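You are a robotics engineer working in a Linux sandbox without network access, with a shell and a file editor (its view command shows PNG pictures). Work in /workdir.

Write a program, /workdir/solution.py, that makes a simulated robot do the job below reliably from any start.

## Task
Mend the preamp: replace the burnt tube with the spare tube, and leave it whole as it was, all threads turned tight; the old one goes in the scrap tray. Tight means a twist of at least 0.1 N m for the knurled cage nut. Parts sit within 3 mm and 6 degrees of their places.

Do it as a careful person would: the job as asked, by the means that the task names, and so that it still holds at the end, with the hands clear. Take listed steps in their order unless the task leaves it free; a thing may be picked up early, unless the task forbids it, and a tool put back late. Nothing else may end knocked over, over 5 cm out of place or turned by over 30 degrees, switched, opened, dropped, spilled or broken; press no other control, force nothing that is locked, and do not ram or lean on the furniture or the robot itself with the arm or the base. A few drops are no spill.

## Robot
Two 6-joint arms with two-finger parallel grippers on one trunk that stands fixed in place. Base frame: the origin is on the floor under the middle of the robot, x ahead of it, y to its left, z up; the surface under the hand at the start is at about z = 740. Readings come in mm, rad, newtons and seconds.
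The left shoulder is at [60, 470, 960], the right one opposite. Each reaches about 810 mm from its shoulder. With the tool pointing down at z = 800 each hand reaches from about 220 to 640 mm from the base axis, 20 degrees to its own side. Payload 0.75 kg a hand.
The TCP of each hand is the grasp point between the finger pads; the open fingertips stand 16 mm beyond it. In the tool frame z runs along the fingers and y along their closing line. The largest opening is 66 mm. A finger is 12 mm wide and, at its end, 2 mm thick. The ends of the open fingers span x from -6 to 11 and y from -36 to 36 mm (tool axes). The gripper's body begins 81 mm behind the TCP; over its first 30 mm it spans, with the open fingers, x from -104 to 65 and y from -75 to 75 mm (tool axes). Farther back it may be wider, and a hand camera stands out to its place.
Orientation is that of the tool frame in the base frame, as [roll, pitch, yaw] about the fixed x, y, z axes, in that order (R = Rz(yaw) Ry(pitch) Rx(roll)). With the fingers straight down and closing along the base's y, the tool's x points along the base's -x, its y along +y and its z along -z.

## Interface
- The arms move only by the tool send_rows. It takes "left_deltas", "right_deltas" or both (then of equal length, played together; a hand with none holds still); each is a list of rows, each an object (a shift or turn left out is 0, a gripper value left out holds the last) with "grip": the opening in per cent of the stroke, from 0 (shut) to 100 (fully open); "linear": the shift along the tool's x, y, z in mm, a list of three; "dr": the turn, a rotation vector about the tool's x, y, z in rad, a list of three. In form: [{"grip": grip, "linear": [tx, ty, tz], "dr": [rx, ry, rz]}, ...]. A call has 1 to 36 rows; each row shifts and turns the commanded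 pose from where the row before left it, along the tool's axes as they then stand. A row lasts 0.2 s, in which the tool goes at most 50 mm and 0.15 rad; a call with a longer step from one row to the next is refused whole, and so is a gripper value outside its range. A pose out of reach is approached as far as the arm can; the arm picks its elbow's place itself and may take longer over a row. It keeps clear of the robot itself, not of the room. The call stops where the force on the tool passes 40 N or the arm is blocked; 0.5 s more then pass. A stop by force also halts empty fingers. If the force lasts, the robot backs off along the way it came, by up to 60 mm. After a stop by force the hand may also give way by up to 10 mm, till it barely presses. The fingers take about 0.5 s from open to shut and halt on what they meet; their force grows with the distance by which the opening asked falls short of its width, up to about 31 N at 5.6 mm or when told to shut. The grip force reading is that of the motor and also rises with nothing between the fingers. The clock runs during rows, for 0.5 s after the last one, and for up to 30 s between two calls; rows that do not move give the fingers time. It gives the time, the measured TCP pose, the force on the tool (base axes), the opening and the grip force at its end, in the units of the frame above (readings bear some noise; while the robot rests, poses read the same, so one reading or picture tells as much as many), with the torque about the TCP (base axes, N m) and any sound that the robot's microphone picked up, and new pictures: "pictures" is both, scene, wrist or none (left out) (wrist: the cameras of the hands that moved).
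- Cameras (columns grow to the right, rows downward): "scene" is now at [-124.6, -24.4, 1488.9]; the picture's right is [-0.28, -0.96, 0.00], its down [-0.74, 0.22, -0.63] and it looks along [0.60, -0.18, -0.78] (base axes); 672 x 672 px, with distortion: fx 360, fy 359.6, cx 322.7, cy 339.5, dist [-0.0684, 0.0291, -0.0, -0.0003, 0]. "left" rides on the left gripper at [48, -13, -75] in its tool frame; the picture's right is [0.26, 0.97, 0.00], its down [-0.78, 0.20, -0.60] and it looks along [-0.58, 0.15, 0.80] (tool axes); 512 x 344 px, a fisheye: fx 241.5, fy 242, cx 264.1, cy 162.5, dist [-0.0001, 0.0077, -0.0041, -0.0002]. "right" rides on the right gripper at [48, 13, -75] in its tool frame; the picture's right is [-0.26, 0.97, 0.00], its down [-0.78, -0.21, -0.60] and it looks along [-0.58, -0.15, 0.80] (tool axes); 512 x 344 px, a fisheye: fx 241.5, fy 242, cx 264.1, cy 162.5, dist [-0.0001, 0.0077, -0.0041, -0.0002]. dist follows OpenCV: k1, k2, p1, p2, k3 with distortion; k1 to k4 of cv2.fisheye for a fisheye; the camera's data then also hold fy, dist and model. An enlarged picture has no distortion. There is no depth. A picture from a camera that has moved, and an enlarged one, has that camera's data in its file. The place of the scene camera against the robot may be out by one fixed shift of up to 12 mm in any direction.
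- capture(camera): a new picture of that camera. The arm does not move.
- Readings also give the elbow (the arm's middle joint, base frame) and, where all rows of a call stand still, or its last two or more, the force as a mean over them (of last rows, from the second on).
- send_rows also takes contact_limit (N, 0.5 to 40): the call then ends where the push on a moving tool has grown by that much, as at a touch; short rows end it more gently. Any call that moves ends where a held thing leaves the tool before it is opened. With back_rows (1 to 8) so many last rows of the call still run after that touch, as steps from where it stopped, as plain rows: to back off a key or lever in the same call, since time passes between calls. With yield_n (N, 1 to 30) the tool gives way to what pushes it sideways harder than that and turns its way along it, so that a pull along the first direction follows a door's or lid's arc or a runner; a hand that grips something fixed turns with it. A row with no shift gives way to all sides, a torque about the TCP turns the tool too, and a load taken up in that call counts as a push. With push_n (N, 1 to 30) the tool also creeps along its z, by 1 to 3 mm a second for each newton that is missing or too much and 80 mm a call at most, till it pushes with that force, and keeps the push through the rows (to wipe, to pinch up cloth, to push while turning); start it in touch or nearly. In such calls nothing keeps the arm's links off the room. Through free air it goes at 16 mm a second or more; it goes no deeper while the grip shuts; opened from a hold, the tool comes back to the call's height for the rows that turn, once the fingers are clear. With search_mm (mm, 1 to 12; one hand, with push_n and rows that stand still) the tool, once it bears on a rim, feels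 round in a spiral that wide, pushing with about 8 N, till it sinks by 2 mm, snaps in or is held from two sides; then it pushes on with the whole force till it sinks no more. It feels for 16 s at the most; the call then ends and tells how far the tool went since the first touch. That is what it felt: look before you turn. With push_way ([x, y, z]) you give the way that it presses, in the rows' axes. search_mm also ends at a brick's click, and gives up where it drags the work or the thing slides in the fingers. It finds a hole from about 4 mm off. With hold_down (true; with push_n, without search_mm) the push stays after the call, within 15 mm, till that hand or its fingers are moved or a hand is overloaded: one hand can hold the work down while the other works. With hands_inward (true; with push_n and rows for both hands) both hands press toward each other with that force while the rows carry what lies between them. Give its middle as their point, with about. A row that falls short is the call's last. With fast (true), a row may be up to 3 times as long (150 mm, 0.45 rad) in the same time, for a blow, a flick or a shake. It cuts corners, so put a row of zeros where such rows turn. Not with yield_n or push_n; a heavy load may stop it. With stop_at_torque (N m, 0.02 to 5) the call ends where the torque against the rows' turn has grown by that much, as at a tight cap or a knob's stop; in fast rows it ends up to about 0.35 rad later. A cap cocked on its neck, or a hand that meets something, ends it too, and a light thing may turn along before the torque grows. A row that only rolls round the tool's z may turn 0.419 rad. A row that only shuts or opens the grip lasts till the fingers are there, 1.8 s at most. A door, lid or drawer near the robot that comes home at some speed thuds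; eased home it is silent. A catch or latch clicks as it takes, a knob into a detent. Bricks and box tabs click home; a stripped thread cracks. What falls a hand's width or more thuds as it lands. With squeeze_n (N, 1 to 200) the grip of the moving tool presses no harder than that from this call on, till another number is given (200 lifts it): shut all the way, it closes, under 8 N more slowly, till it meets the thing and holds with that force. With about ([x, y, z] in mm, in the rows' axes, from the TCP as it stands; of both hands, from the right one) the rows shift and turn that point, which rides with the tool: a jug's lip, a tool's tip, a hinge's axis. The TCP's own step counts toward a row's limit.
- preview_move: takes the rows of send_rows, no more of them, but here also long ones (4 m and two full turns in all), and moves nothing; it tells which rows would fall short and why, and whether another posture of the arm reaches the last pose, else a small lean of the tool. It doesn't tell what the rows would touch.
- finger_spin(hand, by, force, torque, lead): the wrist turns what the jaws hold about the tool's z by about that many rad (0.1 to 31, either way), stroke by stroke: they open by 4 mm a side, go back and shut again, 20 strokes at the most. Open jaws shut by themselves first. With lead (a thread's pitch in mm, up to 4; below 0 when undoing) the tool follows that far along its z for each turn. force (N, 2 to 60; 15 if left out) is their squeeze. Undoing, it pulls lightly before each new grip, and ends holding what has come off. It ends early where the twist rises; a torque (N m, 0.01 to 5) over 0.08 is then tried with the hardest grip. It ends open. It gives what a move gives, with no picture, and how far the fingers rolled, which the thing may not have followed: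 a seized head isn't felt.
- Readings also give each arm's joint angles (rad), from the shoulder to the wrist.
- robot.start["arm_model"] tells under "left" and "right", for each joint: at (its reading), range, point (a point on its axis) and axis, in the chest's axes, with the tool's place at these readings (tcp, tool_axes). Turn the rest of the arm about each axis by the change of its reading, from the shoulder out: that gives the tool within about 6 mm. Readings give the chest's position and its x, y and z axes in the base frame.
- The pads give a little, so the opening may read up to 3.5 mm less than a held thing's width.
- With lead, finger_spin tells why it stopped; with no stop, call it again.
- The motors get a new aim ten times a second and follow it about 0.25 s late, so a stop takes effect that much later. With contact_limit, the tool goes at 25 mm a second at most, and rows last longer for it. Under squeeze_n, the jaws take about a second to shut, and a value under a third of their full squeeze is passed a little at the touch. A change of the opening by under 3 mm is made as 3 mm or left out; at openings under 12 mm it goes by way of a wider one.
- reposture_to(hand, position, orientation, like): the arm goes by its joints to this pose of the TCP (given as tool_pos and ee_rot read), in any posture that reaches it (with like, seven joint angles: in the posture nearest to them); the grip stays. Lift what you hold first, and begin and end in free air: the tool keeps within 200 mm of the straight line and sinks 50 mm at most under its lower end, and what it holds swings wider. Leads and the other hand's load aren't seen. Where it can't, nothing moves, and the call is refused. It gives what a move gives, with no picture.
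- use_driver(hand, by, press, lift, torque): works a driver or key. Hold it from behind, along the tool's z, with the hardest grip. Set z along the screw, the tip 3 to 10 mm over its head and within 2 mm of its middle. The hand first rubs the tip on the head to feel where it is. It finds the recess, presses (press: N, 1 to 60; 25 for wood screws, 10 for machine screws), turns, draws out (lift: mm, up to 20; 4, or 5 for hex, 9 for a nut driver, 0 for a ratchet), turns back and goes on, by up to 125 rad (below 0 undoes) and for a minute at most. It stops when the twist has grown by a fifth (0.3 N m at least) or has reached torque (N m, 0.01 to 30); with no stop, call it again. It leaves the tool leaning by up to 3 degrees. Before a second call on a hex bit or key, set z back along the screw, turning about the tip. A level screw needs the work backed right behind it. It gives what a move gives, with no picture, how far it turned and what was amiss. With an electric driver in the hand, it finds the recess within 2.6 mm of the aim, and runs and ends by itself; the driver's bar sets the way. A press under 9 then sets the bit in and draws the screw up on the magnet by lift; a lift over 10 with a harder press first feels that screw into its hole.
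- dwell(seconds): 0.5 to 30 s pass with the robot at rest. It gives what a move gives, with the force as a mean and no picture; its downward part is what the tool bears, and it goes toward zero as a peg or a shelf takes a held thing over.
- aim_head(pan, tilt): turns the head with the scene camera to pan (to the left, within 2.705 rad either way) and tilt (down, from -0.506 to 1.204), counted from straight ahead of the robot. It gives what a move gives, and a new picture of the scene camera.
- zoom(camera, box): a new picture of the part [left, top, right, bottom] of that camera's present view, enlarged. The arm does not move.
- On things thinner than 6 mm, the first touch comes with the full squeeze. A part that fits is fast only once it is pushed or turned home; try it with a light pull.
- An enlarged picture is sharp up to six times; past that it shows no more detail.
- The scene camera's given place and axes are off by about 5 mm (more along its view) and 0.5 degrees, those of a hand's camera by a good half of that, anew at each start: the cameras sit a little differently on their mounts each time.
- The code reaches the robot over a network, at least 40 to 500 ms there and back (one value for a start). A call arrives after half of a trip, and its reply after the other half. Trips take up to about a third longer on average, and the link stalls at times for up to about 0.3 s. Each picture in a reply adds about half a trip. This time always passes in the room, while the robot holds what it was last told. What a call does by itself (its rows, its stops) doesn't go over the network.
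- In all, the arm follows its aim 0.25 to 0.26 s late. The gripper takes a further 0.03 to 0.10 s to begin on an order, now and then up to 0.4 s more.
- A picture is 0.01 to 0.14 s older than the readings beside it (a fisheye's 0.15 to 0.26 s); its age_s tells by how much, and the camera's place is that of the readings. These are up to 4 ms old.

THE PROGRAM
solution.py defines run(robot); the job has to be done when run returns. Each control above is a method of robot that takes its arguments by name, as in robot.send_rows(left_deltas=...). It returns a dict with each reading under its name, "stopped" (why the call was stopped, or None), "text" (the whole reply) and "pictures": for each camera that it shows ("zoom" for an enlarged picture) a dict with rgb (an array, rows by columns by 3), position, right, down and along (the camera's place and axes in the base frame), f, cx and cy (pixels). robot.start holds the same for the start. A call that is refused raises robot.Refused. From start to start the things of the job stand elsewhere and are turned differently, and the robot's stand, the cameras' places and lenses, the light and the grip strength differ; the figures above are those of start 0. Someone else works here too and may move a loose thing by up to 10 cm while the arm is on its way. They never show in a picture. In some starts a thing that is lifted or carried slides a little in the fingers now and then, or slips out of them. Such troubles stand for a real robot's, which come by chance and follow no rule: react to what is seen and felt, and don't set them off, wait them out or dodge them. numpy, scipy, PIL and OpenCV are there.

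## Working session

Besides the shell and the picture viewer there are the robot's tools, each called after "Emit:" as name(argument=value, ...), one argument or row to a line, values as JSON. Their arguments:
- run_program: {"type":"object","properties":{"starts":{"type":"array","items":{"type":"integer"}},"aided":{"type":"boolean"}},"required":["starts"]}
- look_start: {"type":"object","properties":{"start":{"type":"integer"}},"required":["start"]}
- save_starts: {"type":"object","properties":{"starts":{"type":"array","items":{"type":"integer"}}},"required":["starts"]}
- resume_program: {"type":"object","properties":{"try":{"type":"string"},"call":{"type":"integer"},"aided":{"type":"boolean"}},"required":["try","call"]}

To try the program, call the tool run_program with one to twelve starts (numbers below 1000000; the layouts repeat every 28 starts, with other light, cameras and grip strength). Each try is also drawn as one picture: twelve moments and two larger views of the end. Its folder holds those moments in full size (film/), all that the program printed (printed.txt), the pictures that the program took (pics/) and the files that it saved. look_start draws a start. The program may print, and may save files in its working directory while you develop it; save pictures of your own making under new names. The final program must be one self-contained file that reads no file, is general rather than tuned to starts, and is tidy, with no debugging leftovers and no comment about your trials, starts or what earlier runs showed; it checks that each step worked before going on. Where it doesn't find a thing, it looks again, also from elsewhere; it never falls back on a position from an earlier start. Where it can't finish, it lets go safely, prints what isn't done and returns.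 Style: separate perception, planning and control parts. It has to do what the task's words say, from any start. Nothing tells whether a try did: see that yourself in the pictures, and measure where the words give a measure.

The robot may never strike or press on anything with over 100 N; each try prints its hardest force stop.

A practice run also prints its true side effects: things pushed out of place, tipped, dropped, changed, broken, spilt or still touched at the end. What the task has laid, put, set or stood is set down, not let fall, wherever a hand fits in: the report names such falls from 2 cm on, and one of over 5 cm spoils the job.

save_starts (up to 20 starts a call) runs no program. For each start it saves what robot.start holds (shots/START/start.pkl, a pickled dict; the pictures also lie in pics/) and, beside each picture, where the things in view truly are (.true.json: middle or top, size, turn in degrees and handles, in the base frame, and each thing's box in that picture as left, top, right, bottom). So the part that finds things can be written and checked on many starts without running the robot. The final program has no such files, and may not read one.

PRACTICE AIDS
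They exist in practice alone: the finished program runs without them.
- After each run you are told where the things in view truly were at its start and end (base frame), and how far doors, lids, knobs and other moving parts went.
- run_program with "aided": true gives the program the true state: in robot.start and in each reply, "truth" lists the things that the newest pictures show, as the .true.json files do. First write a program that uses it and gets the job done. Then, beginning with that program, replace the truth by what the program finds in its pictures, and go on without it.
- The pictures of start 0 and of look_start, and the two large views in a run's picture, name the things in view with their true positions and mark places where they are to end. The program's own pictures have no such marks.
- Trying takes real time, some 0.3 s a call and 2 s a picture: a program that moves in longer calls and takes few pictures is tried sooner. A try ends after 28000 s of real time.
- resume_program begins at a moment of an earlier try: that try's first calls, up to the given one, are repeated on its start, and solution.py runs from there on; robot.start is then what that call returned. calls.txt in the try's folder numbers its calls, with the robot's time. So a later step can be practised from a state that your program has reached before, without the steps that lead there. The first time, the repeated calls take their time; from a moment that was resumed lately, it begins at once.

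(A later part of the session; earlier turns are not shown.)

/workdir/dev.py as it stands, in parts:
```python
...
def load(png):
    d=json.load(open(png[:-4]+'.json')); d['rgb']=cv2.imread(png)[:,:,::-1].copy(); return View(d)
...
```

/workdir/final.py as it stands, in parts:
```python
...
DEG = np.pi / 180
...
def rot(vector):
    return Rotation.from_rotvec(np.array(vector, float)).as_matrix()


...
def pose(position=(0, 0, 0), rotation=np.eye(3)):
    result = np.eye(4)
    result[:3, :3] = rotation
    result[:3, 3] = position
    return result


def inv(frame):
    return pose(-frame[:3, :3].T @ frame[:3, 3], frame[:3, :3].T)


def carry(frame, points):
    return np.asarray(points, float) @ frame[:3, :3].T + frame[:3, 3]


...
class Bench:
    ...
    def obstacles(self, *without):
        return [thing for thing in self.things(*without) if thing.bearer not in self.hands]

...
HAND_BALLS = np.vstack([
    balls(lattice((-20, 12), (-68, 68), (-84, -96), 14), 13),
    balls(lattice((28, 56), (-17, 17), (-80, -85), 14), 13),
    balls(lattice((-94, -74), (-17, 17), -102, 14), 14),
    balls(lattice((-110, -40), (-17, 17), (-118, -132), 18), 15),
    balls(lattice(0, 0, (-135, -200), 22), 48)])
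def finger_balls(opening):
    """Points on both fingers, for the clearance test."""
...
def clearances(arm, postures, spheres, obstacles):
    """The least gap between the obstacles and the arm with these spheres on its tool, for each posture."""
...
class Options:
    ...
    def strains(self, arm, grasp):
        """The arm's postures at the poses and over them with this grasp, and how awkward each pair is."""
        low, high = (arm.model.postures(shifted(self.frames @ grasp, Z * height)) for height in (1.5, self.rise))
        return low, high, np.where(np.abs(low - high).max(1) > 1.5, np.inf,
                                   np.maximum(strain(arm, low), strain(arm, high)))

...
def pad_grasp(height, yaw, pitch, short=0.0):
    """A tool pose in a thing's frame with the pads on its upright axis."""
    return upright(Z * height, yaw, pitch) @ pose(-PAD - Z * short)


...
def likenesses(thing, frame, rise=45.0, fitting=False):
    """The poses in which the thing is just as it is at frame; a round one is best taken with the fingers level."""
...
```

```bash
cd /workdir && cat solution_dev.py devrun.py inject.py c.sh l.sh mont2.py build.sh; ls runs/053_start49 runs/053_start70; grep -n "Setback\|INJECT\|inject" runs/053_start49/log.txt runs/053_start70/log.txt | cut -c1-220 | head -60
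```

```text
import sys; sys.path.insert(0,'/workdir')
from devrun import go
def run(robot): go(robot)
import dev
from dev import *
import time, traceback
class Logged:
    def __init__(s,r):
        s._r=r; s.start=r.start; s.Refused=r.Refused; s.n=0; s.truth={}; s.t=r.start.get('time',0); s.note(r.start)
    def note(s,r):
        seen={}
        for t in r.get('truth',[]):
            if 'centre' in t: seen.setdefault(t['name'],[]).append(t)
        s.truth.update(seen); s.fresh=set(seen) if 'truth' in r else getattr(s,'fresh',set())
    def __getattr__(s,name):
        def f(**kw):
            t0=time.time(); r=getattr(s._r,name)(**kw); s.n+=1
            open('timing.txt','a').write(f"{s.n} {name} {time.time()-t0:.2f} {r.get('time',0)} {t0:.2f}\n")
            s.note(r)
            if 'time' in r: s.t=r['time']
            extra=[l for l in r['text'].split('\n') if not l.startswith(('left_','right_','chest','head','time','left joints','right joints')) and 'times;' not in l and 'stops so far' not in l and l!='taken' and l!=r['stopped']]
            if extra or r['stopped']: print(f'   #{s.n} {name}:',r['stopped'],extra)
            return r
        return f
ROBOT=[None]; WIDE=[]
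def fmt(tw): return f"{tw[:3].round(1)} {np.degrees(tw[3:]).round(1)}"
NAMES={'cage':'tube cage','preamp':'tube preamp','right nut':'knurled cage nut','left nut':'knurled cage nut','tube':'burnt tube','leaflet':'preamp leaflet'}
OFF=[np.zeros(3)]
def versus(thing):
    """estimate minus truth (less the world offset)"""
    r=ROBOT[0]; name=NAMES.get(thing.name,thing.name); ts=r.truth.get(name)
    if not ts or thing.place is None or name not in r.fresh: return ''
    m=thing.middle-OFF[0]; t=min(ts,key=lambda t:norm(m-t['centre']))
    tilt=np.degrees(np.arccos(np.clip(thing.frame[2,2],-1,1)))
    yaw=np.degrees(yaw_of(thing.spot if isinstance(thing,Tube) and tilt>60 else thing.frame))
    return f"[{thing.name}: est-true {(m-t['centre']).round(1)} tilt {tilt:.1f}/{t['tilt']} yaw {yaw:.1f}/{t['yaw']} true {t['centre']}]"
def strip(v):
    v=copy.copy(v); v.tones=None; return v
def instrument():
    fe=dev.fit_edges
    def fit(view,bodies,others,pivot,spread,*a,**k):
        f=fe(view,bodies,others,pivot,spread,*a,**k); n=ROBOT[0].n; who=sys._getframe(1).f_code.co_name
        if who=='fit_loose' and sys._getframe(3).f_code.co_name!='locate_askew': return f
        if who=='fitted' and sys._getframe(1).f_locals['slide']==7:
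            WIDE.append(f)
            if len(WIDE)==18: b=max(WIDE,key=lambda f:f.merit); print(f'      wide n={b.count} s={b.support:.2f} {fmt(b.twist)}'); WIDE.clear()
            return f
        print(f'   fit#{n} {who} n={f.count} s={f.support:.2f} {fmt(f.twist)}')
        try:
            im=overlay(view,[(s,f.motion@fr) for s,fr in bodies],others,scale=1.5 if view.fisheye else 1)
            cv2.imwrite(f'fit{n:03}.jpg',label(im,f'{n} {who} {f.support:.2f}')[:,:,::-1])
            v=copy.copy(view); v.tones=None; pickle.dump((v,bodies,others,pivot,spread),open(f'fit{n:03}.pkl','wb'))
        except Exception as e: print('overlay',e)
        return f
    dev.fit_edges=fit
    def wrapm(cls,name,show):
        if not hasattr(cls,name): return
        g=getattr(cls,name)
        def h(*a,**k):
            r=g(*a,**k); t=show(r,*a,**k)
            if t is not None: print(f'  #{ROBOT[0].n} t{ROBOT[0].t:.0f} {name} {t}')
            return r
        setattr(cls,name,h)
    def pre(r,b):
        t=ROBOT[0].truth.get('burnt tube')
        if r and t and not OFF[0].any(): OFF[0]=np.r_[b.preamp.frame[:2,3]-t[0]['centre'][:2],0]
        return f"{r} {b.preamp.frame[:3,3] if r else ''} yaw {np.degrees(yaw_of(b.preamp.frame)) if r else 0:.2f} offset {OFF[0]} fix {fmt(twist_between(b.wide.frame,b.scene_fix@b.wide.frame))}"
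    wrapm(Bench,'find_preamp',pre)
    wrapm(Bench,'find_leaflet',lambda r,b: versus(b.leaflet))
    wrapm(Bench,'search',lambda r,b,t,*a,**k: f'{t.name} {r} {versus(t)}')
    wrapm(Bench,'find_fallen',lambda r,b,t,*a: f'{t.name} {r} askew {t.askew} edge {t.on_edge} {carry(inv(b.preamp.frame),t.middle).round() if t.known else ""} {versus(t)}')
    wrapm(Bench,'find_in_tray',lambda r,b,h,t: f'{r} {carry(inv(b.tray.frame),t.middle).round() if t.known else ""} {versus(t)}')
    def sm(r,sh,marks,area,yaws,level=TABLE,**k):
        if level!=TABLE:
            pickle.dump((strip(sh.view),r),open(f'tray{ROBOT[0].n:03}.pkl','wb')); return f'{r[0][0]:.2f}'
    wrapm(Shades,'matches',sm)
    wrapm(Bench,'locate_askew',lambda r,b,h,t: f'{r} {versus(t)}')
    wrapm(dev,'fit_loose',lambda r,p,f,S,sp: None if sys._getframe(2).f_code.co_name!='locate_askew' else f'{r[1][0].support:.2f}/{r[1][0].count} {fmt(r[1][0].twist)}')
    pf=dev.pose_of_fallen
    def pof(part,g,S,*a):
        f=pf(part,g,S,*a); n=ROBOT[0].n
        try:
            print(f'  #{n} pose_of_fallen',None if f is None else [f'{x.support:.2f}/{x.count}' for x in dev.fit_loose(part,f,S,np.r_[3,3,3,.1,.1,.1])[1]])
            pickle.dump((copy.copy(part).__class__,g,[(strip(x.view),x.others) for x in S],f),open(f'fallen{n:03}.pkl','wb'))
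        except Exception as e: print('pof',e)
        return f
    dev.pose_of_fallen=pof
    wrapm(Bench,'locate',lambda r,b,h,t,*a,**k: f'{r} {versus(t)}')
    wrapm(Bench,'measure_hold',lambda r,b,h,*a,**k: f'{r} open {h.opening} {versus(h.held)}')
    wrapm(Bench,'measure_seat',lambda r,b,h,p: f'{None if r is None else fmt(r)} {versus(p)}')
    wrapm(Arm,'settle',lambda r,*a,**k: fmt(r))
    wrapm(Arm,'press',lambda r,h,f,*a,**k: f'{f} -> {r:.1f} open {h.opening} F {h.force}')
    wrapm(Arm,'feel_in',lambda r,h: f'open {h.opening} pos {h.position}')
    wrapm(Arm,'roll',lambda r,h,a,*b,**k: f'{a:.2f} -> {h.wrist:.2f} open {h.opening} T {h.torque@h.frame[:3,2]:.2f} pos {h.position}')
    wrapm(Arm,'glide',lambda r,h,*g,**k: f'{r} miss {fmt(h.miss(h.within_reach(g[-1])))} F {h.force}')
    wrapm(Worker,'go',lambda r,w,h,g,*a,**k: f'{h.side} {g[:3,3].round()} miss {fmt(h.miss(h.within_reach(g)))} q {h.joints}')
    def sp(c,th):
        if c is None: return 'NONE'
        def d(f):
            t=f@c.grasp; q=c.hand.model.postures(t[None])[0]
            return f"{t[:3,3].round()} lean {np.degrees(np.arccos(min(1,-t[2,2]))):.0f} az {np.degrees(np.arctan2(-t[1,2],-t[0,2])):.0f} cam{'up' if t[2,0]>0 else 'dn'} e{q[2]:.1f} r{q[3]:.1f}"
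        return f"{th.name} {c.hand.side[0]} {c.cost:.1f}: {d(th.frame@c.turn)} -> {d(c.goal)}"
    wrapm(dev,'plan_carry',lambda r,h,th,*a,**k: sp(r,th))
    wrapm(Arm,'wind',lambda r,h,a: f'{h.wrist:.2f} T {r:.3f} open {h.opening} sq {h.squeeze} pos {h.position}')
    wrapm(Worker,'press_home',lambda r,w,h,p: f'{r} {fmt(twist_between(w.bench.preamp.frame@p,h.held.frame))}')
    wrapm(Worker,'swing_in',lambda r,w,h,p: f'{r} {h.position}')
    wrapm(Worker,'clasp',lambda r,w,h,t: f'open {h.opening} sq {h.squeeze} {versus(t)}')
    wrapm(dev,'mottle',lambda r,*a: f'{r:.2f}')
    def stepwrap(name):
        g=getattr(Job,name)
        def h(w,*a):
            print('=====',name,*[x.name for x in a]); checkpoint(w,f'{ROBOT[0].n:03}') if name!='find_fallen' else None
            return g(w,*a)
        setattr(Job,name,h)
    for name in ('orient','find_fallen','remove','scrap','fit','fasten','recover','leave'): stepwrap(name)
def checkpoint(w,tag):
    link=w.link; r=link.robot; rep=link.reply; link.robot=None; link.reply=None
    pickle.dump((r.n,w,OFF[0]),open(f'ck_{tag}.pkl','wb')); link.robot=r; link.reply=rep
    print('CHECKPOINT',tag,'call',r.n,'t',r.t)
def begin(robot,path=None):
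    robot=ROBOT[0]=Logged(robot); instrument()
    if isinstance(path,(list,tuple)):
        now=np.array([np.array(robot.start[s+'_joint angles'],float)[JOINTS] for s in ('left','right')])
        path=min(path,key=lambda p:norm(np.array([h.joints for h in pickle.load(open('/workdir/runs/'+p,'rb'))[1].hands])-now)); print('RESUMED',path)
    if path is None: return robot,getattr(dev,'Job',Worker)(robot)
    robot.n,w,OFF[0]=pickle.load(open('/workdir/runs/'+path,'rb')); w.link.robot=robot; w.link.reply=robot.start; w.link.moving=True
    w.__class__=getattr(dev,'Job',Worker)
    return robot,w
def go(robot,ck=None,body=None):
    out=sys.stdout; sys.stdout=open('log.txt','w',buffering=1)
    try:
        robot,w=begin(robot,ck)
        if body: body(robot,w)
        else: w.work(); w.leave()
    except BaseException:
        traceback.print_exc(file=sys.stdout); print('CRASH',traceback.format_exc()[-600:],file=out)
    sys.stdout.close(); sys.stdout=out
    print(*[l[24:90] for l in open('log.txt').read().split('\n') if l.startswith('Setback')][:6],sep='\n')
    print('LEFT',len(w.steps_left()))
def tshow(*names):
    for n in names:
        for t in ROBOT[0].truth.get(n,[]): print('   truth',n,t['centre'],t['yaw'],t['tilt'],t['foot_top_z'],'' if n in ROBOT[0].fresh else 'OLD')
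from devrun import *
def injecting(robot,chance,table_chance):
    """Lets things slip 30-48 mm into a lift, each at most once from the preamp and once from the table."""
    rng=np.random.default_rng(int(abs(robot.start['left_tool_pos'][0])*1000+abs(robot.start['right_tool_pos'][1])*77)); done=set()
    def slip(hand,thing,z0):
        h=rng.uniform(30,48); hand.glide(shifted(hand.frame,Z*(z0+h-thing.middle[2])),pace=8)
        hand.held=None; thing.lose(fallen=True); hand.grip(thing.width+rng.uniform(4,7),rest=3); hand.grip(0)
        print('INJECTED',thing.name,round(h)); raise Setback(f'the {thing.name} has been dropped on purpose')
    take,unscrew=Worker.take,Worker.unscrew
    def take2(w,thing,plan):
        key=(thing.name,thing.bearer is None); z0=thing.middle[2]; new=key not in done; done.add(key)
        if not (new and rng.random()<(table_chance if key[1] else chance)): return take(w,thing,plan)
        rise=thing.rise; thing.rise=28.0
        try: take(w,thing,plan)
        finally: thing.rise=rise
        slip(plan.hand,thing,z0)
    def unscrew2(w,nut):
        key=(nut.name,False); new=key not in done; done.add(key); unscrew(w,nut)
        if new and rng.random()<chance: slip(nut.bearer,nut,TABLE+NUT_FOOT+6+4)
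    Worker.take,Worker.unscrew=take2,unscrew2
#!/bin/bash
# c.sh RUN [drop-regex] [width]
grep -vE "CHECKPOINT|${2:-zzzz}" runs/$1*/log.txt | sed 's/; the commanded pose is now the measured one//; s/ (the readings are from after the stop)//; s/  */ /g' | cut -c1-${3:-170}
#!/bin/bash
# l.sh RUN from to [pattern to drop]
f=$(ls runs/$1*/log.txt 2>/dev/null || ls runs/$1*/printed.txt)
awk -v a=$2 -v b=$3 '{ if (match($0,/#[0-9]+/)) n=substr($0,RSTART+1,RLENGTH-1)+0; if (n>=a && n<=b) print }' $f | grep -vE "CHECKPOINT|${4:-zzzz}" | sed 's/; the commanded pose is now the measured one//; s/ (the readings are from after the stop)//; s/  */ /g' | cut -c1-${W:-200}
from dev import *
def mont(run,lo,hi,kinds=('zoom',),cols=8,h=190,step=1):
    d=f'runs/{run}/pics/'
    fs=sorted(glob.glob(d+'*.png'),key=lambda p:int(os.path.basename(p).split('_')[0]))
    fs=[f for f in fs if lo<=int(os.path.basename(f).split('_')[0])<=hi and any(k in f for k in kinds)][::step]
    ims=[]
    for f in fs:
        im=cv2.imread(f)[:,:,::-1]; s=min(h/im.shape[0],h*(1.49 if 'left' in kinds or 'right' in kinds else 1)/im.shape[1]); ims.append(label(cv2.resize(im,None,fx=s,fy=s,interpolation=cv2.INTER_AREA).copy(),os.path.basename(f)[:-4]))
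    save(grid(ims,cols),'m'); print(len(ims))
if __name__=='__main__':
    a=sys.argv; mont(a[1],int(a[2]),int(a[3]),tuple(a[4].split(',')),int(a[5]),int(a[6]),int(a[7]) if len(a)>7 else 1)
#!/bin/bash
cd /workdir; python - <<'PY'
import glob, ast
text = "\n\n\n".join(open(p).read().strip("\n") for p in sorted(glob.glob("src/*.py"))) + "\n"
ast.parse(text); open("final.py", "w").write(text)
PY
wc final.py
runs/053_start49:
calls.txt
ck_002.pkl
ck_040.pkl
ck_1040.pkl
ck_1110.pkl
ck_1180.pkl
ck_1250.pkl
ck_154.pkl
ck_253.pkl
ck_275.pkl
ck_296.pkl
ck_313.pkl
ck_337.pkl
ck_353.pkl
ck_377.pkl
ck_383.pkl
ck_402.pkl
ck_409.pkl
ck_479.pkl
ck_550.pkl
ck_620.pkl
ck_690.pkl
ck_760.pkl
ck_830.pkl
ck_900.pkl
ck_970.pkl
fallen1054.pkl
fallen1058.pkl
fallen1062.pkl
fallen1124.pkl
fallen1128.pkl
fallen1132.pkl
fallen1194.pkl
fallen1198.pkl
fallen1202.pkl
fallen328.pkl
fallen332.pkl
fallen336.pkl
fallen368.pkl
fallen372.pkl
fallen376.pkl
fallen397.pkl
fallen401.pkl
fallen423.pkl
fallen427.pkl
fallen431.pkl
fallen493.pkl
fallen497.pkl
fallen501.pkl
fallen564.pkl
fallen568.pkl
fallen572.pkl
fallen634.pkl
fallen638.pkl
fallen642.pkl
fallen704.pkl
fallen708.pkl
fallen712.pkl
fallen774.pkl
fallen778.pkl
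fallen782.pkl
fallen844.pkl
fallen848.pkl
fallen852.pkl
fallen914.pkl
fallen918.pkl
fallen922.pkl
fallen984.pkl
fallen988.pkl
fallen992.pkl
film
film.png
fit008.jpg
fit008.pkl
fit011.jpg
fit011.pkl
fit012.jpg
fit012.pkl
fit013.jpg
fit013.pkl
fit020.jpg
fit020.pkl
fit023.jpg
fit023.pkl
fit026.jpg
fit026.pkl
fit034.jpg
fit034.pkl
fit037.jpg
fit037.pkl
fit040.jpg
fit040.pkl
fit045.jpg
fit045.pkl
fit048.jpg
fit048.pkl
fit062.jpg
fit062.pkl
fit075.jpg
fit075.pkl
fit092.jpg
fit092.pkl
fit1003.jpg
fit1003.pkl
fit1004.jpg
fit1004.pkl
fit1005.jpg
fit1005.pkl
fit1006.jpg
fit1006.pkl
fit1007.jpg
fit1007.pkl
fit1008.jpg
fit1008.pkl
fit101.jpg
fit101.pkl
fit1045.jpg
fit1045.pkl
fit1050.jpg
fit1050.pkl
fit1054.jpg
fit1054.pkl
fit1058.jpg
fit1058.pkl
fit1062.jpg
fit1062.pkl
fit1064.jpg
fit1064.pkl
fit1065.jpg
fit1065.pkl
fit1066.jpg
fit1066.pkl
fit1067.jpg
fit1067.pkl
fit1068.jpg
fit1068.pkl
fit1069.jpg
fit1069.pkl
fit1073.jpg
fit1073.pkl
fit1074.jpg
fit1074.pkl
fit1075.jpg
fit1075.pkl
fit1076.jpg
fit1076.pkl
fit1077.jpg
fit1077.pkl
fit1078.jpg
fit1078.pkl
fit1115.jpg
fit1115.pkl
fit1120.jpg
fit1120.pkl
fit1124.jpg
fit1124.pkl
fit1128.jpg
fit1128.pkl
fit1132.jpg
fit1132.pkl
fit1134.jpg
fit1134.pkl
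fit1135.jpg
fit1135.pkl
fit1136.jpg
fit1136.pkl
fit1137.jpg
fit1137.pkl
fit1138.jpg
fit1138.pkl
fit1139.jpg
fit1139.pkl
fit1143.jpg
fit1143.pkl
fit1144.jpg
fit1144.pkl
fit1145.jpg
fit1145.pkl
fit1146.jpg
fit1146.pkl
fit1147.jpg
fit1147.pkl
fit1148.jpg
fit1148.pkl
fit1185.jpg
fit1185.pkl
fit119.jpg
fit119.pkl
fit1190.jpg
fit1190.pkl
fit1194.jpg
fit1194.pkl
fit1198.jpg
fit1198.pkl
fit1202.jpg
fit1202.pkl
fit1204.jpg
fit1204.pkl
fit1205.jpg
fit1205.pkl
fit1206.jpg
fit1206.pkl
fit1207.jpg
fit1207.pkl
fit1208.jpg
fit1208.pkl
fit1209.jpg
fit1209.pkl
fit1213.jpg
fit1213.pkl
fit1214.jpg
fit1214.pkl
fit1215.jpg
fit1215.pkl
fit1216.jpg
fit1216.pkl
fit1217.jpg
fit1217.pkl
fit1218.jpg
fit1218.pkl
fit137.jpg
fit137.pkl
fit145.jpg
fit145.pkl
fit150.jpg
fit150.pkl
fit158.jpg
fit158.pkl
fit161.jpg
fit161.pkl
fit173.jpg
fit173.pkl
fit188.jpg
fit188.pkl
fit198.jpg
fit198.pkl
fit208.jpg
fit208.pkl
fit218.jpg
fit218.pkl
fit231.jpg
fit231.pkl
fit244.jpg
fit244.pkl
fit249.jpg
fit249.pkl
fit260.jpg
fit260.pkl
fit263.jpg
fit263.pkl
fit268.jpg
fit268.pkl
fit271.jpg
fit271.pkl
fit281.jpg
fit281.pkl
fit284.jpg
fit284.pkl
fit289.jpg
fit289.pkl
fit292.jpg
fit292.pkl
fit304.jpg
fit304.pkl
fit307.jpg
fit307.pkl
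fit319.jpg
fit319.pkl
fit324.jpg
fit324.pkl
fit328.jpg
fit328.pkl
fit332.jpg
fit332.pkl
fit336.jpg
fit336.pkl
fit343.jpg
fit343.pkl
fit344.jpg
fit344.pkl
fit347.jpg
fit347.pkl
fit348.jpg
fit348.pkl
fit359.jpg
fit359.pkl
fit364.jpg
fit364.pkl
fit368.jpg
fit368.pkl
fit372.jpg
fit372.pkl
fit376.jpg
fit376.pkl
fit382.jpg
fit382.pkl
fit383.jpg
fit383.pkl
fit388.jpg
fit388.pkl
fit393.jpg
fit393.pkl
fit397.jpg
fit397.pkl
fit401.jpg
fit401.pkl
fit408.jpg
fit408.pkl
fit409.jpg
fit409.pkl
fit414.jpg
fit414.pkl
fit419.jpg
fit419.pkl
fit423.jpg
fit423.pkl
fit427.jpg
fit427.pkl
fit431.jpg
fit431.pkl
fit433.jpg
fit433.pkl
fit434.jpg
fit434.pkl
fit435.jpg
fit435.pkl
fit436.jpg
fit436.pkl
fit437.jpg
fit437.pkl
fit438.jpg
fit438.pkl
fit442.jpg
fit442.pkl
fit443.jpg
fit443.pkl
fit444.jpg
fit444.pkl
fit445.jpg
fit445.pkl
fit446.jpg
fit446.pkl
fit447.jpg
fit447.pkl
fit484.jpg
fit484.pkl
fit489.jpg
fit489.pkl
fit493.jpg
fit493.pkl
fit497.jpg
fit497.pkl
fit501.jpg
fit501.pkl
fit503.jpg
fit503.pkl
fit504.jpg
fit504.pkl
fit505.jpg
fit505.pkl
fit506.jpg
fit506.pkl
fit507.jpg
fit507.pkl
fit508.jpg
fit508.pkl
fit512.jpg
fit512.pkl
fit513.jpg
fit513.pkl
fit514.jpg
fit514.pkl
fit515.jpg
fit515.pkl
fit516.jpg
fit516.pkl
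fit517.jpg
fit517.pkl
fit530.jpg
fit530.pkl
fit555.jpg
fit555.pkl
fit560.jpg
fit560.pkl
fit564.jpg
fit564.pkl
fit568.jpg
fit568.pkl
fit572.jpg
fit572.pkl
fit574.jpg
fit574.pkl
fit575.jpg
fit575.pkl
fit576.jpg
fit576.pkl
fit577.jpg
fit577.pkl
fit578.jpg
fit578.pkl
fit579.jpg
fit579.pkl
fit583.jpg
fit583.pkl
fit584.jpg
fit584.pkl
fit585.jpg
fit585.pkl
fit586.jpg
fit586.pkl
fit587.jpg
fit587.pkl
fit588.jpg
fit588.pkl
fit625.jpg
fit625.pkl
fit630.jpg
fit630.pkl
fit634.jpg
fit634.pkl
fit638.jpg
fit638.pkl
fit642.jpg
fit642.pkl
fit644.jpg
fit644.pkl
fit645.jpg
fit645.pkl
fit646.jpg
fit646.pkl
fit647.jpg
fit647.pkl
fit648.jpg
fit648.pkl
fit649.jpg
fit649.pkl
fit653.jpg
fit653.pkl
fit654.jpg
fit654.pkl
fit655.jpg
fit655.pkl
fit656.jpg
fit656.pkl
fit657.jpg
fit657.pkl
fit658.jpg
fit658.pkl
fit695.jpg
fit695.pkl
fit700.jpg
fit700.pkl
fit704.jpg
fit704.pkl
fit708.jpg
fit708.pkl
fit712.jpg
fit712.pkl
fit714.jpg
fit714.pkl
fit715.jpg
fit715.pkl
fit716.jpg
fit716.pkl
fit717.jpg
fit717.pkl
fit718.jpg
fit718.pkl
fit719.jpg
fit719.pkl
fit723.jpg
fit723.pkl
fit724.jpg
fit724.pkl
fit725.jpg
fit725.pkl
fit726.jpg
fit726.pkl
fit727.jpg
fit727.pkl
fit728.jpg
fit728.pkl
fit765.jpg
fit765.pkl
fit770.jpg
fit770.pkl
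fit774.jpg
fit774.pkl
fit778.jpg
fit778.pkl
fit782.jpg
fit782.pkl
fit784.jpg
fit784.pkl
fit785.jpg
fit785.pkl
fit786.jpg
fit786.pkl
fit787.jpg
fit787.pkl
fit788.jpg
fit788.pkl
fit789.jpg
fit789.pkl
fit793.jpg
fit793.pkl
fit794.jpg
fit794.pkl
fit795.jpg
fit795.pkl
fit796.jpg
fit796.pkl
fit797.jpg
fit797.pkl
fit798.jpg
fit798.pkl
fit835.jpg
fit835.pkl
fit840.jpg
fit840.pkl
fit844.jpg
fit844.pkl
fit848.jpg
fit848.pkl
fit852.jpg
fit852.pkl
fit854.jpg
fit854.pkl
fit855.jpg
fit855.pkl
fit856.jpg
fit856.pkl
fit857.jpg
fit857.pkl
fit858.jpg
fit858.pkl
fit859.jpg
fit859.pkl
fit863.jpg
fit863.pkl
fit864.jpg
fit864.pkl
fit865.jpg
fit865.pkl
fit866.jpg
fit866.pkl
fit867.jpg
fit867.pkl
fit868.jpg
fit868.pkl
fit905.jpg
fit905.pkl
fit910.jpg
fit910.pkl
fit914.jpg
fit914.pkl
fit918.jpg
fit918.pkl
fit922.jpg
fit922.pkl
fit924.jpg
fit924.pkl
fit925.jpg
fit925.pkl
fit926.jpg
fit926.pkl
fit927.jpg
fit927.pkl
fit928.jpg
fit928.pkl
fit929.jpg
fit929.pkl
fit933.jpg
fit933.pkl
fit934.jpg
fit934.pkl
fit935.jpg
fit935.pkl
fit936.jpg
fit936.pkl
fit937.jpg
fit937.pkl
fit938.jpg
fit938.pkl
fit975.jpg
fit975.pkl
fit980.jpg
fit980.pkl
fit984.jpg
fit984.pkl
fit988.jpg
fit988.pkl
fit992.jpg
fit992.pkl
fit994.jpg
fit994.pkl
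fit995.jpg
fit995.pkl
fit996.jpg
fit996.pkl
fit997.jpg
fit997.pkl
fit998.jpg
fit998.pkl
fit999.jpg
fit999.pkl
log.txt
pics
printed.txt
solution.py
timing.txt

runs/053_start70:
calls.txt
ck_002.pkl
ck_040.pkl
ck_149.pkl
ck_166.pkl
ck_189.pkl
ck_281.pkl
ck_304.pkl
ck_321.pkl
ck_337.pkl
ck_338.pkl
ck_343.pkl
ck_344.pkl
ck_348.pkl
ck_349.pkl
ck_353.pkl
ck_354.pkl
ck_358.pkl
ck_359.pkl
ck_363.pkl
ck_364.pkl
ck_368.pkl
ck_369.pkl
ck_373.pkl
ck_374.pkl
ck_378.pkl
ck_379.pkl
ck_383.pkl
ck_384.pkl
ck_388.pkl
ck_389.pkl
fallen164.pkl
fallen165.pkl
fallen336.pkl
film
film.png
fit008.jpg
fit008.pkl
fit011.jpg
fit011.pkl
fit012.jpg
fit012.pkl
fit013.jpg
fit013.pkl
fit020.jpg
fit020.pkl
fit023.jpg
fit023.pkl
fit026.jpg
fit026.pkl
fit034.jpg
fit034.pkl
fit037.jpg
fit037.pkl
fit040.jpg
fit040.pkl
fit045.jpg
fit045.pkl
fit048.jpg
fit048.pkl
fit065.jpg
fit065.pkl
fit074.jpg
fit074.pkl
fit086.jpg
fit086.pkl
fit098.jpg
fit098.pkl
fit114.jpg
fit114.pkl
fit132.jpg
fit132.pkl
fit146.jpg
fit146.pkl
fit155.jpg
fit155.pkl
fit160.jpg
fit160.pkl
fit164.jpg
fit164.pkl
fit171.jpg
fit171.pkl
fit172.jpg
fit172.pkl
fit175.jpg
fit175.pkl
fit176.jpg
fit176.pkl
fit182.jpg
fit182.pkl
fit185.jpg
fit185.pkl
fit193.jpg
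fit193.pkl
fit196.jpg
fit196.pkl
fit205.jpg
fit205.pkl
fit215.jpg
fit215.pkl
fit228.jpg
fit228.pkl
fit238.jpg
fit238.pkl
fit254.jpg
fit254.pkl
fit263.jpg
fit263.pkl
fit272.jpg
fit272.pkl
fit277.jpg
fit277.pkl
fit287.jpg
fit287.pkl
fit290.jpg
fit290.pkl
fit297.jpg
fit297.pkl
fit300.jpg
fit300.pkl
fit310.jpg
fit310.pkl
fit313.jpg
fit313.pkl
fit318.jpg
fit318.pkl
fit327.jpg
fit327.pkl
fit332.jpg
fit332.pkl
fit336.jpg
fit336.pkl
fit343.jpg
fit343.pkl
fit348.jpg
fit348.pkl
fit353.jpg
fit353.pkl
fit358.jpg
fit358.pkl
fit363.jpg
fit363.pkl
fit368.jpg
fit368.pkl
fit373.jpg
fit373.pkl
fit378.jpg
fit378.pkl
fit383.jpg
fit383.pkl
fit388.jpg
fit388.pkl
log.txt
pics
printed.txt
solution.py
timing.txt
runs/053_start49/log.txt:240:Setback while trying to lay the burnt tube in the scrap tray: the burnt tube has slipped out of the fingers.
runs/053_start49/log.txt:279:Setback while trying to lay the burnt tube in the scrap tray: the burnt tube is not between the fingers.
runs/053_start49/log.txt:311:Setback while trying to lay the burnt tube in the scrap tray: the burnt tube is not where it was.
runs/053_start49/log.txt:339:Setback while trying to lay the burnt tube in the scrap tray: the burnt tube is not where it was.
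runs/053_start49/log.txt:415:Setback while trying to find where the burnt tube fell: the burnt tube was not found.
runs/053_start49/log.txt:494:Setback while trying to find where the burnt tube fell: the burnt tube was not found.
runs/053_start49/log.txt:570:Setback while trying to find where the burnt tube fell: the burnt tube was not found.
runs/053_start49/log.txt:646:Setback while trying to find where the burnt tube fell: the burnt tube was not found.
runs/053_start49/log.txt:722:Setback while trying to find where the burnt tube fell: the burnt tube was not found.
runs/053_start49/log.txt:798:Setback while trying to find where the burnt tube fell: the burnt tube was not found.
runs/053_start49/log.txt:874:Setback while trying to find where the burnt tube fell: the burnt tube was not found.
runs/053_start49/log.txt:950:Setback while trying to find where the burnt tube fell: the burnt tube was not found.
runs/053_start49/log.txt:1026:Setback while trying to find where the burnt tube fell: the burnt tube was not found.
runs/053_start49/log.txt:1102:Setback while trying to find where the burnt tube fell: the burnt tube was not found.
runs/053_start49/log.txt:1178:Setback while trying to find where the burnt tube fell: the burnt tube was not found.
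runs/053_start49/log.txt:1254:Setback while trying to find where the burnt tube fell: the burnt tube was not found.
runs/053_start70/log.txt:102:INJECTED right nut 36
runs/053_start70/log.txt:103:Setback while trying to take the right nut off: the right nut has been dropped on purpose.
runs/053_start70/log.txt:253:INJECTED clamp bar 43
runs/053_start70/log.txt:254:Setback while trying to take the clamp bar off: the clamp bar has been dropped on purpose.
runs/053_start70/log.txt:271:Setback while trying to take the clamp bar off: no hand can carry the clamp bar.
runs/053_start70/log.txt:281:Setback while trying to take the clamp bar off: no hand can carry the clamp bar.
runs/053_start70/log.txt:290:Setback while trying to take the clamp bar off: no hand can carry the clamp bar.
runs/053_start70/log.txt:299:Setback while trying to take the clamp bar off: no hand can carry the clamp bar.
runs/053_start70/log.txt:308:Setback while trying to take the clamp bar off: no hand can carry the clamp bar.
runs/053_start70/log.txt:317:Setback while trying to take the clamp bar off: no hand can carry the clamp bar.
runs/053_start70/log.txt:326:Setback while trying to take the clamp bar off: no hand can carry the clamp bar.
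runs/053_start70/log.txt:335:Setback while trying to take the clamp bar off: no hand can carry the clamp bar.
runs/053_start70/log.txt:344:Setback while trying to take the clamp bar off: no hand can carry the clamp bar.
runs/053_start70/log.txt:353:Setback while trying to take the clamp bar off: no hand can carry the clamp bar.
runs/053_start70/log.txt:362:Setback while trying to take the clamp bar off: no hand can carry the clamp bar.
```

```bash
cd /workdir && sed -n 228,345p runs/053_start49/log.txt | grep -v "CHECKPOINT\| go \|find_preamp\|bearings\|register" | sed 's/  */ /g' | cut -c1-170; python mont2.py 053_start49 324 423 left,right 5 220
```

```text
 #300 t504 plan_carry NONE
 #300 t504 plan_carry burnt tube l 7.4: [497. 161. 848.] lean 50 az 179 camup e1.8 r-1.4 -> [362. -43. 761.] lean 42 az -180 camdn e1.1 r-0.9
 #305 t522 glide True miss [ 1.1 -0.5 -0.2] [-0.1 -0.1 0.1] F [ 1.3 -0.7 5.8]
 #308 t526 glide True miss [ 0.6 1.4 -0.3] [-0. -0.1 0.3] F [ 0.1 -0.1 5.2]
 #309 t527 settle [ 0.7 -0.5 0. ] [ 0.1 -0. -0.6]
 #310 t528 clasp open 25.0 sq 25.0 [burnt tube: est-true [-0.2 -0.8 0.5] tilt 0.0/0 yaw -0.8/-91.0 true [506.0, 161.0, 830.0]]
 #311 send_rows: None ['heard: pop']
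 #311 t529 press [0. 0. 4.] -> 9.5 open 25.0 F [ 1.6 -0.4 -9. ]
 #312 t531 press [0. 0. 4.] -> 13.9 open 2.0 F [ 1.4 0.1 -7.3]
Setback while trying to lay the burnt tube in the scrap tray: the burnt tube has slipped out of the fingers.
===== recover
===== find_fallen burnt tube
 #328 pose_of_fallen None
 #328 t556 find_fallen burnt tube False askew False edge False 
 #332 pose_of_fallen None
 #332 t563 find_fallen burnt tube False askew False edge False 
 #336 pose_of_fallen ['0.32/100', '0.42/60', '0.36/96', '0.40/75', '0.17/89']
 #336 t571 find_fallen burnt tube True askew True edge False [ 3. 5. 88.] [burnt tube: est-true [-31.3 38.4 22.1] tilt 15.7/99 yaw 72.7/-132.0 true [541.0, 127.0, 806.0]]
===== scrap
 #338 t571 plan_carry NONE
 #338 t571 plan_carry burnt tube l 8.4: [505. 165. 848.] lean 26 az -128 camup e1.1 r-0.5 -> [363. -93. 760.] lean 53 az 150 camdn e1.3 r-1.4
 fit#344 fit_loose n=70 s=0.22 [-1.5 -3.5 -0. ] [ 0.5 -0.7 0.2]
 #344 t594 fit_loose 0.22/70 [-1.5 -3.5 -0. ] [ 0.5 -0.7 0.2]
 fit#344 fit_loose n=57 s=0.71 [-6.8 -4.7 -2.3] [ 1.3 -1.1 0.3]
 #344 t594 fit_loose 0.71/57 [-6.8 -4.7 -2.3] [ 1.3 -1.1 0.3]
 #344 t594 locate_askew True [burnt tube: est-true [-38.1 33.7 19.7] tilt 14.3/99 yaw 72.7/-132.0 true [541.0, 127.0, 806.0]]
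 #345 t596 glide True miss [ 0.8 -0.3 3.6] [ 0.2 -0.1 0.1] F [-8.8 10.1 1.9]
 fit#348 fit_loose n=67 s=0.65 [-0.2 -0.8 -6.5] [ 3.4 -4.2 1.2]
 #348 t598 fit_loose 0.65/67 [-0.2 -0.8 -6.5] [ 3.4 -4.2 1.2]
 #348 t598 locate_askew True [burnt tube: est-true [-38.4 33. 13.3] tilt 11.8/99 yaw 73.2/-132.0 true [541.0, 127.0, 806.0]]
 #349 t601 glide True miss [-1.6 -0.9 -3.9] [ 0.2 0.8 -0.3] F [-0.6 0.2 7.3]
 #352 t604 settle [-1. -0.7 -3. ] [ 1.1 -0.6 -0.5]
Setback while trying to lay the burnt tube in the scrap tray: the burnt tube is not between the fingers.
===== recover
===== find_fallen burnt tube
 #368 pose_of_fallen None
 #368 t627 find_fallen burnt tube False askew False edge False 
 #372 pose_of_fallen None
 #372 t635 find_fallen burnt tube False askew False edge False 
 #376 pose_of_fallen ['0.65/36', '0.19/98', '0.65/73', '0.15/99', '0.18/85']
 #376 t647 find_fallen burnt tube True askew True edge False [-7. 8. 99.] [burnt tube: est-true [-42.7 40.9 33. ] tilt 23.5/99 yaw -178.4/-132.0 true [542.0, 127.0, 806.0
===== scrap
 #378 t647 plan_carry NONE
 #378 t647 plan_carry burnt tube l 9.2: [485. 167. 854.] lean 65 az -155 camup e1.6 r-1.3 -> [362. -43. 761.] lean 42 az -180 camdn e1.1 r-0.9
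 fit#383 fit_loose n=54 s=0.28 [-2. -3.3 -0.1] [ 0.1 2.1 -0.3]
 #383 t666 fit_loose 0.28/54 [-2. -3.3 -0.1] [ 0.1 2.1 -0.3]
 fit#383 fit_loose n=58 s=0.29 [ 8.1 -3.6 0.4] [-2.3 -0.3 -0.9]
 #383 t666 fit_loose 0.29/58 [ 8.1 -3.6 0.4] [-2.3 -0.3 -0.9]
 #383 t666 locate_askew False [burnt tube: est-true [-42.7 41. 33. ] tilt 23.5/99 yaw -178.5/-132.0 true [542.0, 127.0, 806.0]]
Setback while trying to lay the burnt tube in the scrap tray: the burnt tube is not where it was.
===== recover
===== find_fallen burnt tube
 #397 pose_of_fallen None
 #397 t687 find_fallen burnt tube False askew False edge False 
 #401 pose_of_fallen ['0.70/61', '0.25/100', '0.59/79', '0.18/86']
 #401 t694 find_fallen burnt tube True askew True edge False [ 2. 4. 97.] [burnt tube: est-true [-33.9 37.7 31.3] tilt 26.6/99 yaw 74.2/-132.0 true [542.0, 127.0, 806.0]]
===== scrap
 #403 t694 plan_carry NONE
 #403 t694 plan_carry burnt tube l 7.4: [504. 165. 850.] lean 24 az -138 camup e1.2 r-0.4 -> [369. -43. 761.] lean 42 az -180 camdn e1.1 r-0.9
 fit#409 fit_loose n=61 s=0.21 [-2.5 2.1 0.2] [-0.5 0.4 -0.1]
 #409 t716 fit_loose 0.21/61 [-2.5 2.1 0.2] [-0.5 0.4 -0.1]
 fit#409 fit_loose n=61 s=0.22 [-2.8 2.3 0.6] [-0.2 -0.6 0.3]
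 #409 t716 fit_loose 0.22/61 [-2.8 2.3 0.6] [-0.2 -0.6 0.3]
 #409 t716 locate_askew False [burnt tube: est-true [-33.9 37.7 31.3] tilt 26.6/99 yaw 74.2/-132.0 true [542.0, 127.0, 806.0]]
Setback while trying to lay the burnt tube in the scrap tray: the burnt tube is not where it was.
===== recover
===== find_fallen burnt tube
15
```

View /workdir/pics/m.png

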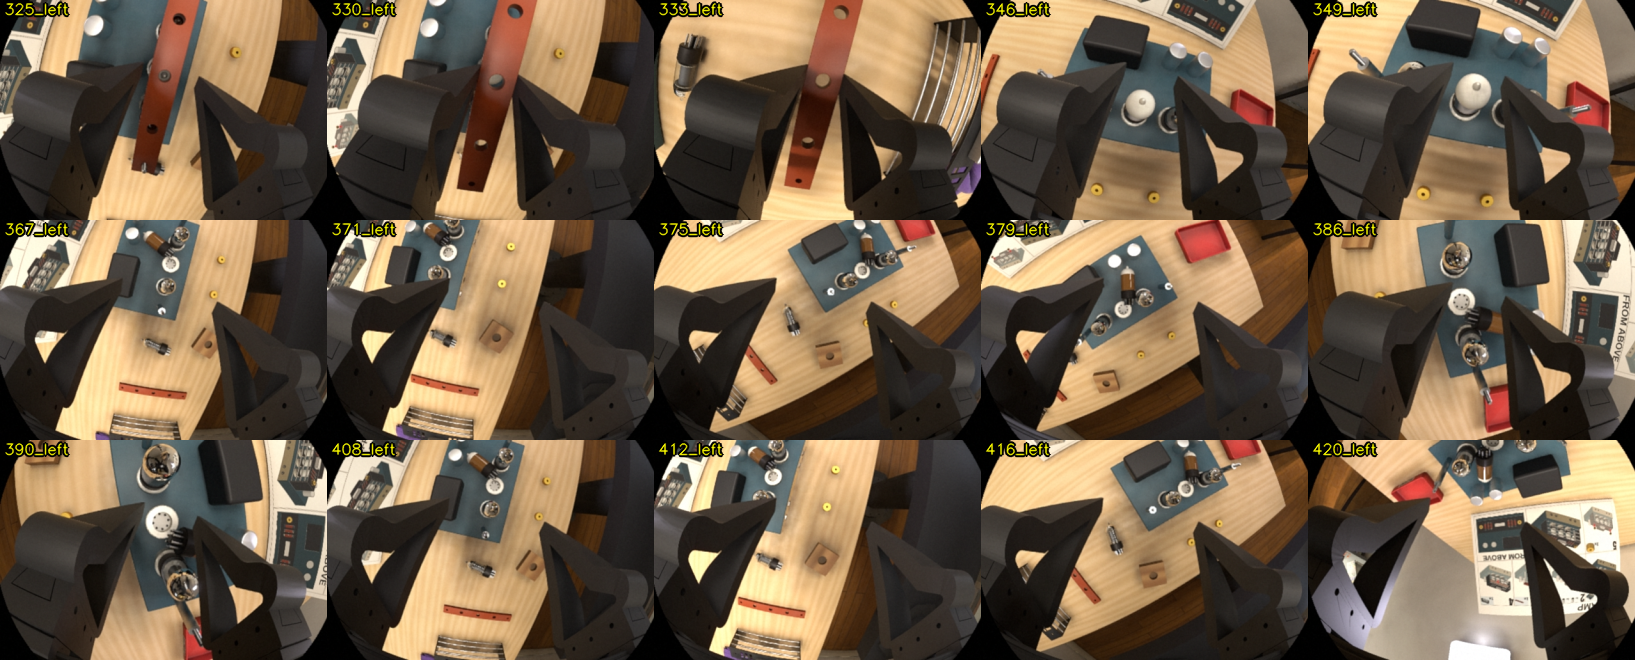

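```bash
cd /workdir && sed -n 254,272p runs/053_start70/log.txt | grep -v "CHECKPOINT\| go \|bearings\|register" | sed 's/  */ /g' | cut -c1-190; python mont2.py 053_start70 350 385 left,right,zoom 5 260; cat dev.py | head -80
```

```text
Setback while trying to take the clamp bar off: the clamp bar has been dropped on purpose.
===== recover
 fit#327 find_preamp n=903 s=0.66 [ 0.8 -0.9 -0.3] [-0.1 -0. -0.9]
 #327 t515 find_preamp True [448.8 107.55 740. ] yaw -0.85 offset [-7.02 -2.85 0. ] fix [-4.7 -0.9 0.8] [ 0.1 -0.4 -0. ]
===== find_fallen clamp bar
 #336 pose_of_fallen ['0.87/8', '0.81/117', '0.76/105']
 #336 t529 find_fallen clamp bar True askew True edge True [47. 0. 63.] 
===== remove clamp bar
 #338 t529 plan_carry NONE
 #338 t529 plan_carry NONE
Setback while trying to take the clamp bar off: no hand can carry the clamp bar.
===== recover
8
import copy, glob, json, pickle, os, sys
for f in sorted(glob.glob('/workdir/src/*.py')):
    exec(compile(open(f).read(), f, 'exec'))
np.set_printoptions(precision=2,suppress=True,linewidth=170)
def load(png):
    d=json.load(open(png[:-4]+'.json')); d['rgb']=cv2.imread(png)[:,:,::-1].copy(); return View(d)
def overlay(view,bodies,others=(),scale=2,backdrop=None,img=None,col=(0,255,0)):
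    im=cv2.resize(view.rgb,None,fx=scale,fy=scale,interpolation=cv2.INTER_CUBIC) if img is None else img
    p=visible_edges(view,bodies,others)[0]
    for u in view.project(p):
        cv2.circle(im,tuple(np.round(((u+.5)*scale-.5)*16).astype(int)),14,col,-1,cv2.LINE_AA,4)
    return im
def save(im,name='m'): cv2.imwrite(f'/workdir/pics/{name}.png',im[:,:,::-1])
def grid(ims,cols):
    h=max(i.shape[0] for i in ims);w=max(i.shape[1] for i in ims);rows=-(-len(ims)//cols)
    M=np.zeros((h*rows,w*cols,3),np.uint8)
    for k,i in enumerate(ims): M[k//cols*h:k//cols*h+i.shape[0],k%cols*w:k%cols*w+i.shape[1]]=i
    return M
def label(im,t):
    cv2.putText(im,t,(4,14),cv2.FONT_HERSHEY_SIMPLEX,.5,(0,0,0),3,cv2.LINE_AA);cv2.putText(im,t,(4,14),cv2.FONT_HERSHEY_SIMPLEX,.5,(255,255,0),1,cv2.LINE_AA); return im
```

View /workdir/pics/m.png

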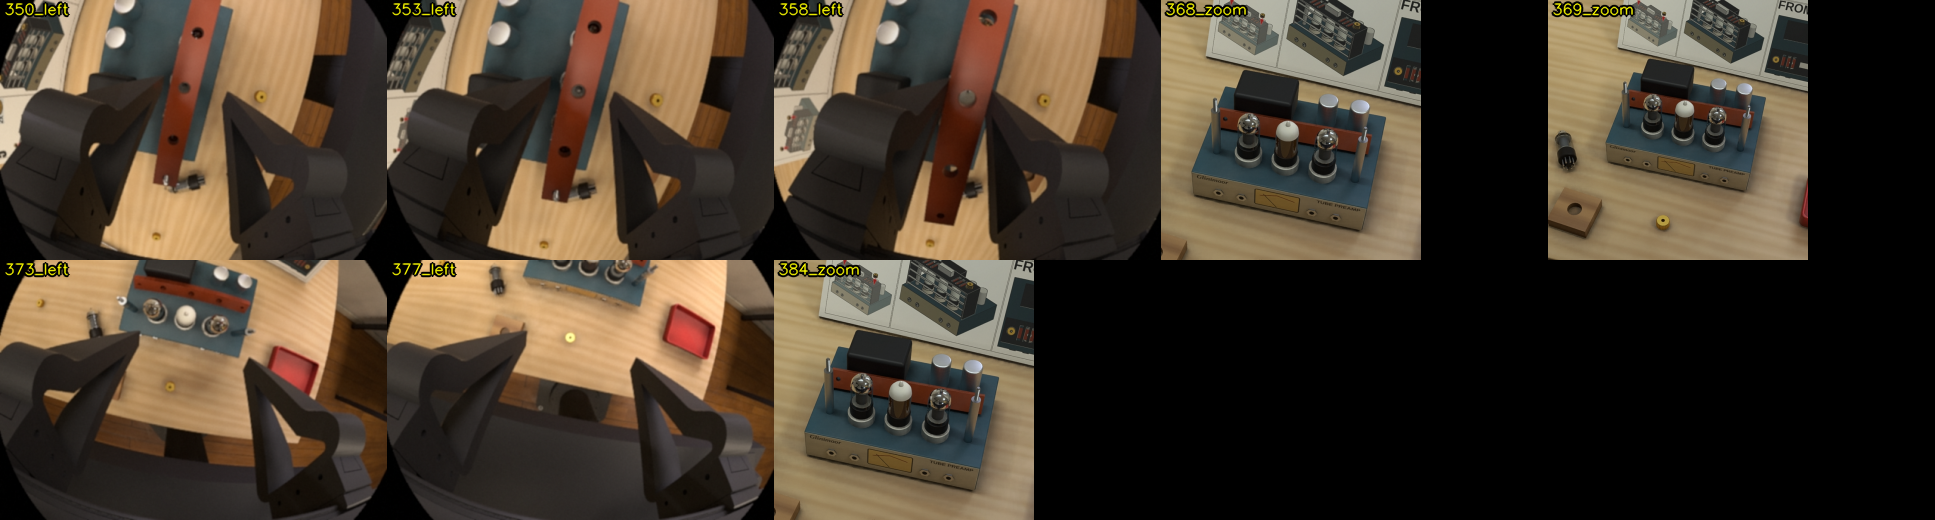

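```bash
cd /workdir && cp -r src src_v10 && cp final.py solution_ok2.py && cat > t60.py <<'E'
import dev
from dev import *
import time
n,w,off=pickle.load(open('runs/053_start70/ck_337.pkl','rb'))
b=w.bench; bar=b.bar
print(carry(inv(b.preamp.frame),bar.middle), bar.on_edge, bar.opening)
obs=b.obstacles(bar)
starts=likenesses(bar,bar.frame,45.)
face=pose(bar.centre, rot(Y*np.pi/2))
for hand in w.hands:
  for top in (10.,):
   for along in range(-90,91,10):
    row=[]
    for pitch in (-20,-10,0,10,20,30,40,50):
      best=(-99,0,0)
      for yaw in (-90,90):
        g=pose(Y*along)@face@pad_grasp(top,yaw*DEG,pitch*DEG)
        low,high,c=starts.strains(hand,g)
        if np.isfinite(c[0]):
            P=np.vstack([low,(low+high)/2])
            t=clearances(hand,P,finger_balls(bar.opening),obs).min(); bd=clearances(hand,P,HAND_BALLS,obs).min()
            if min(t,bd)>best[0]: best=(min(t,bd),t,bd)
      row.append('   .   ' if best[0]==-99 else f'{best[1]:3.0f}/{best[2]:3.0f}')
    print(hand.side,along,' '.join(row))
E
python t60.py
```

```text
[47.41  0.33 63.2 ] True 23.0
left -90    .       .       .       .       .       .       .       .   
left -80    .       .       .       .       .       .       .       .   
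left -70    .       .       .       .       .       .       .    -11/-25
left -60    .       .       .       .       .       .       .    -13/-22
left -50    .       .       .       .       .       .       .    -17/-13
left -40    .       .       .       .       .       .    -16/ -6 -19/-13
left -30    .       .       .       .       .       .    -17/ -4 -24/-13
left -20    .       .       .       .       .       .    -21/ -4 -24/-14
left -10    .       .       .       .       .       .    -21/ -4 -24/-14
left 0    .       .       .       .       .       .    -24/ -4 -24/-10
left 10    .       .       .       .       .       .    -24/ -3 -23/ -5
left 20    .       .       .       .       .    -22/  9 -24/  4 -23/  2
left 30    .       .       .       .       .    -22/ 13 -22/ 10 -23/ 10
left 40    .       .       .       .       .    -22/ 17 -22/ 16 -22/ 17
left 50    .       .       .       .       .    -20/ 23 -22/ 23 -20/ 25
left 60    .       .       .       .       .    -17/ 28 -17/ 29 -17/ 33
left 70    .       .       .       .    -17/ 31 -16/ 33 -14/ 37 -12/ 40
left 80  -9/ 34    .       .       .     -9/ 35  -9/ 38  -9/ 43  -7/ 48
left 90   0/ 38    .       .       .     -2/ 38  -2/ 43  -3/ 48  -3/ 49
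right -90    .       .       .       .       .       .       .       .   
right -80    .       .       .       .       .       .       .       .   
right -70    .       .       .       .       .       .       .       .   
right -60    .       .       .       .       .       .       .       .   
right -50    .       .       .       .       .       .       .       .   
right -40    .       .       .       .       .       .       .       .   
right -30    .       .       .       .       .       .       .       .   
right -20    .       .       .       .       .       .       .       .   
right -10    .       .       .       .       .       .       .       .   
right 0    .       .       .       .       .       .       .       .   
right 10    .       .       .       .       .       .       .       .   
right 20    .       .       .       .       .       .       .       .   
right 30    .       .       .       .       .       .       .       .   
right 40    .       .       .       .       .       .       .       .   
right 50    .       .       .       .       .       .       .       .   
right 60    .       .       .       .       .       .       .       .   
right 70    .       .       .       .       .       .       .       .   
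right 80    .       .       .       .       .       .       .       .   
right 90    .       .       .       .       .       .       .       .   
```

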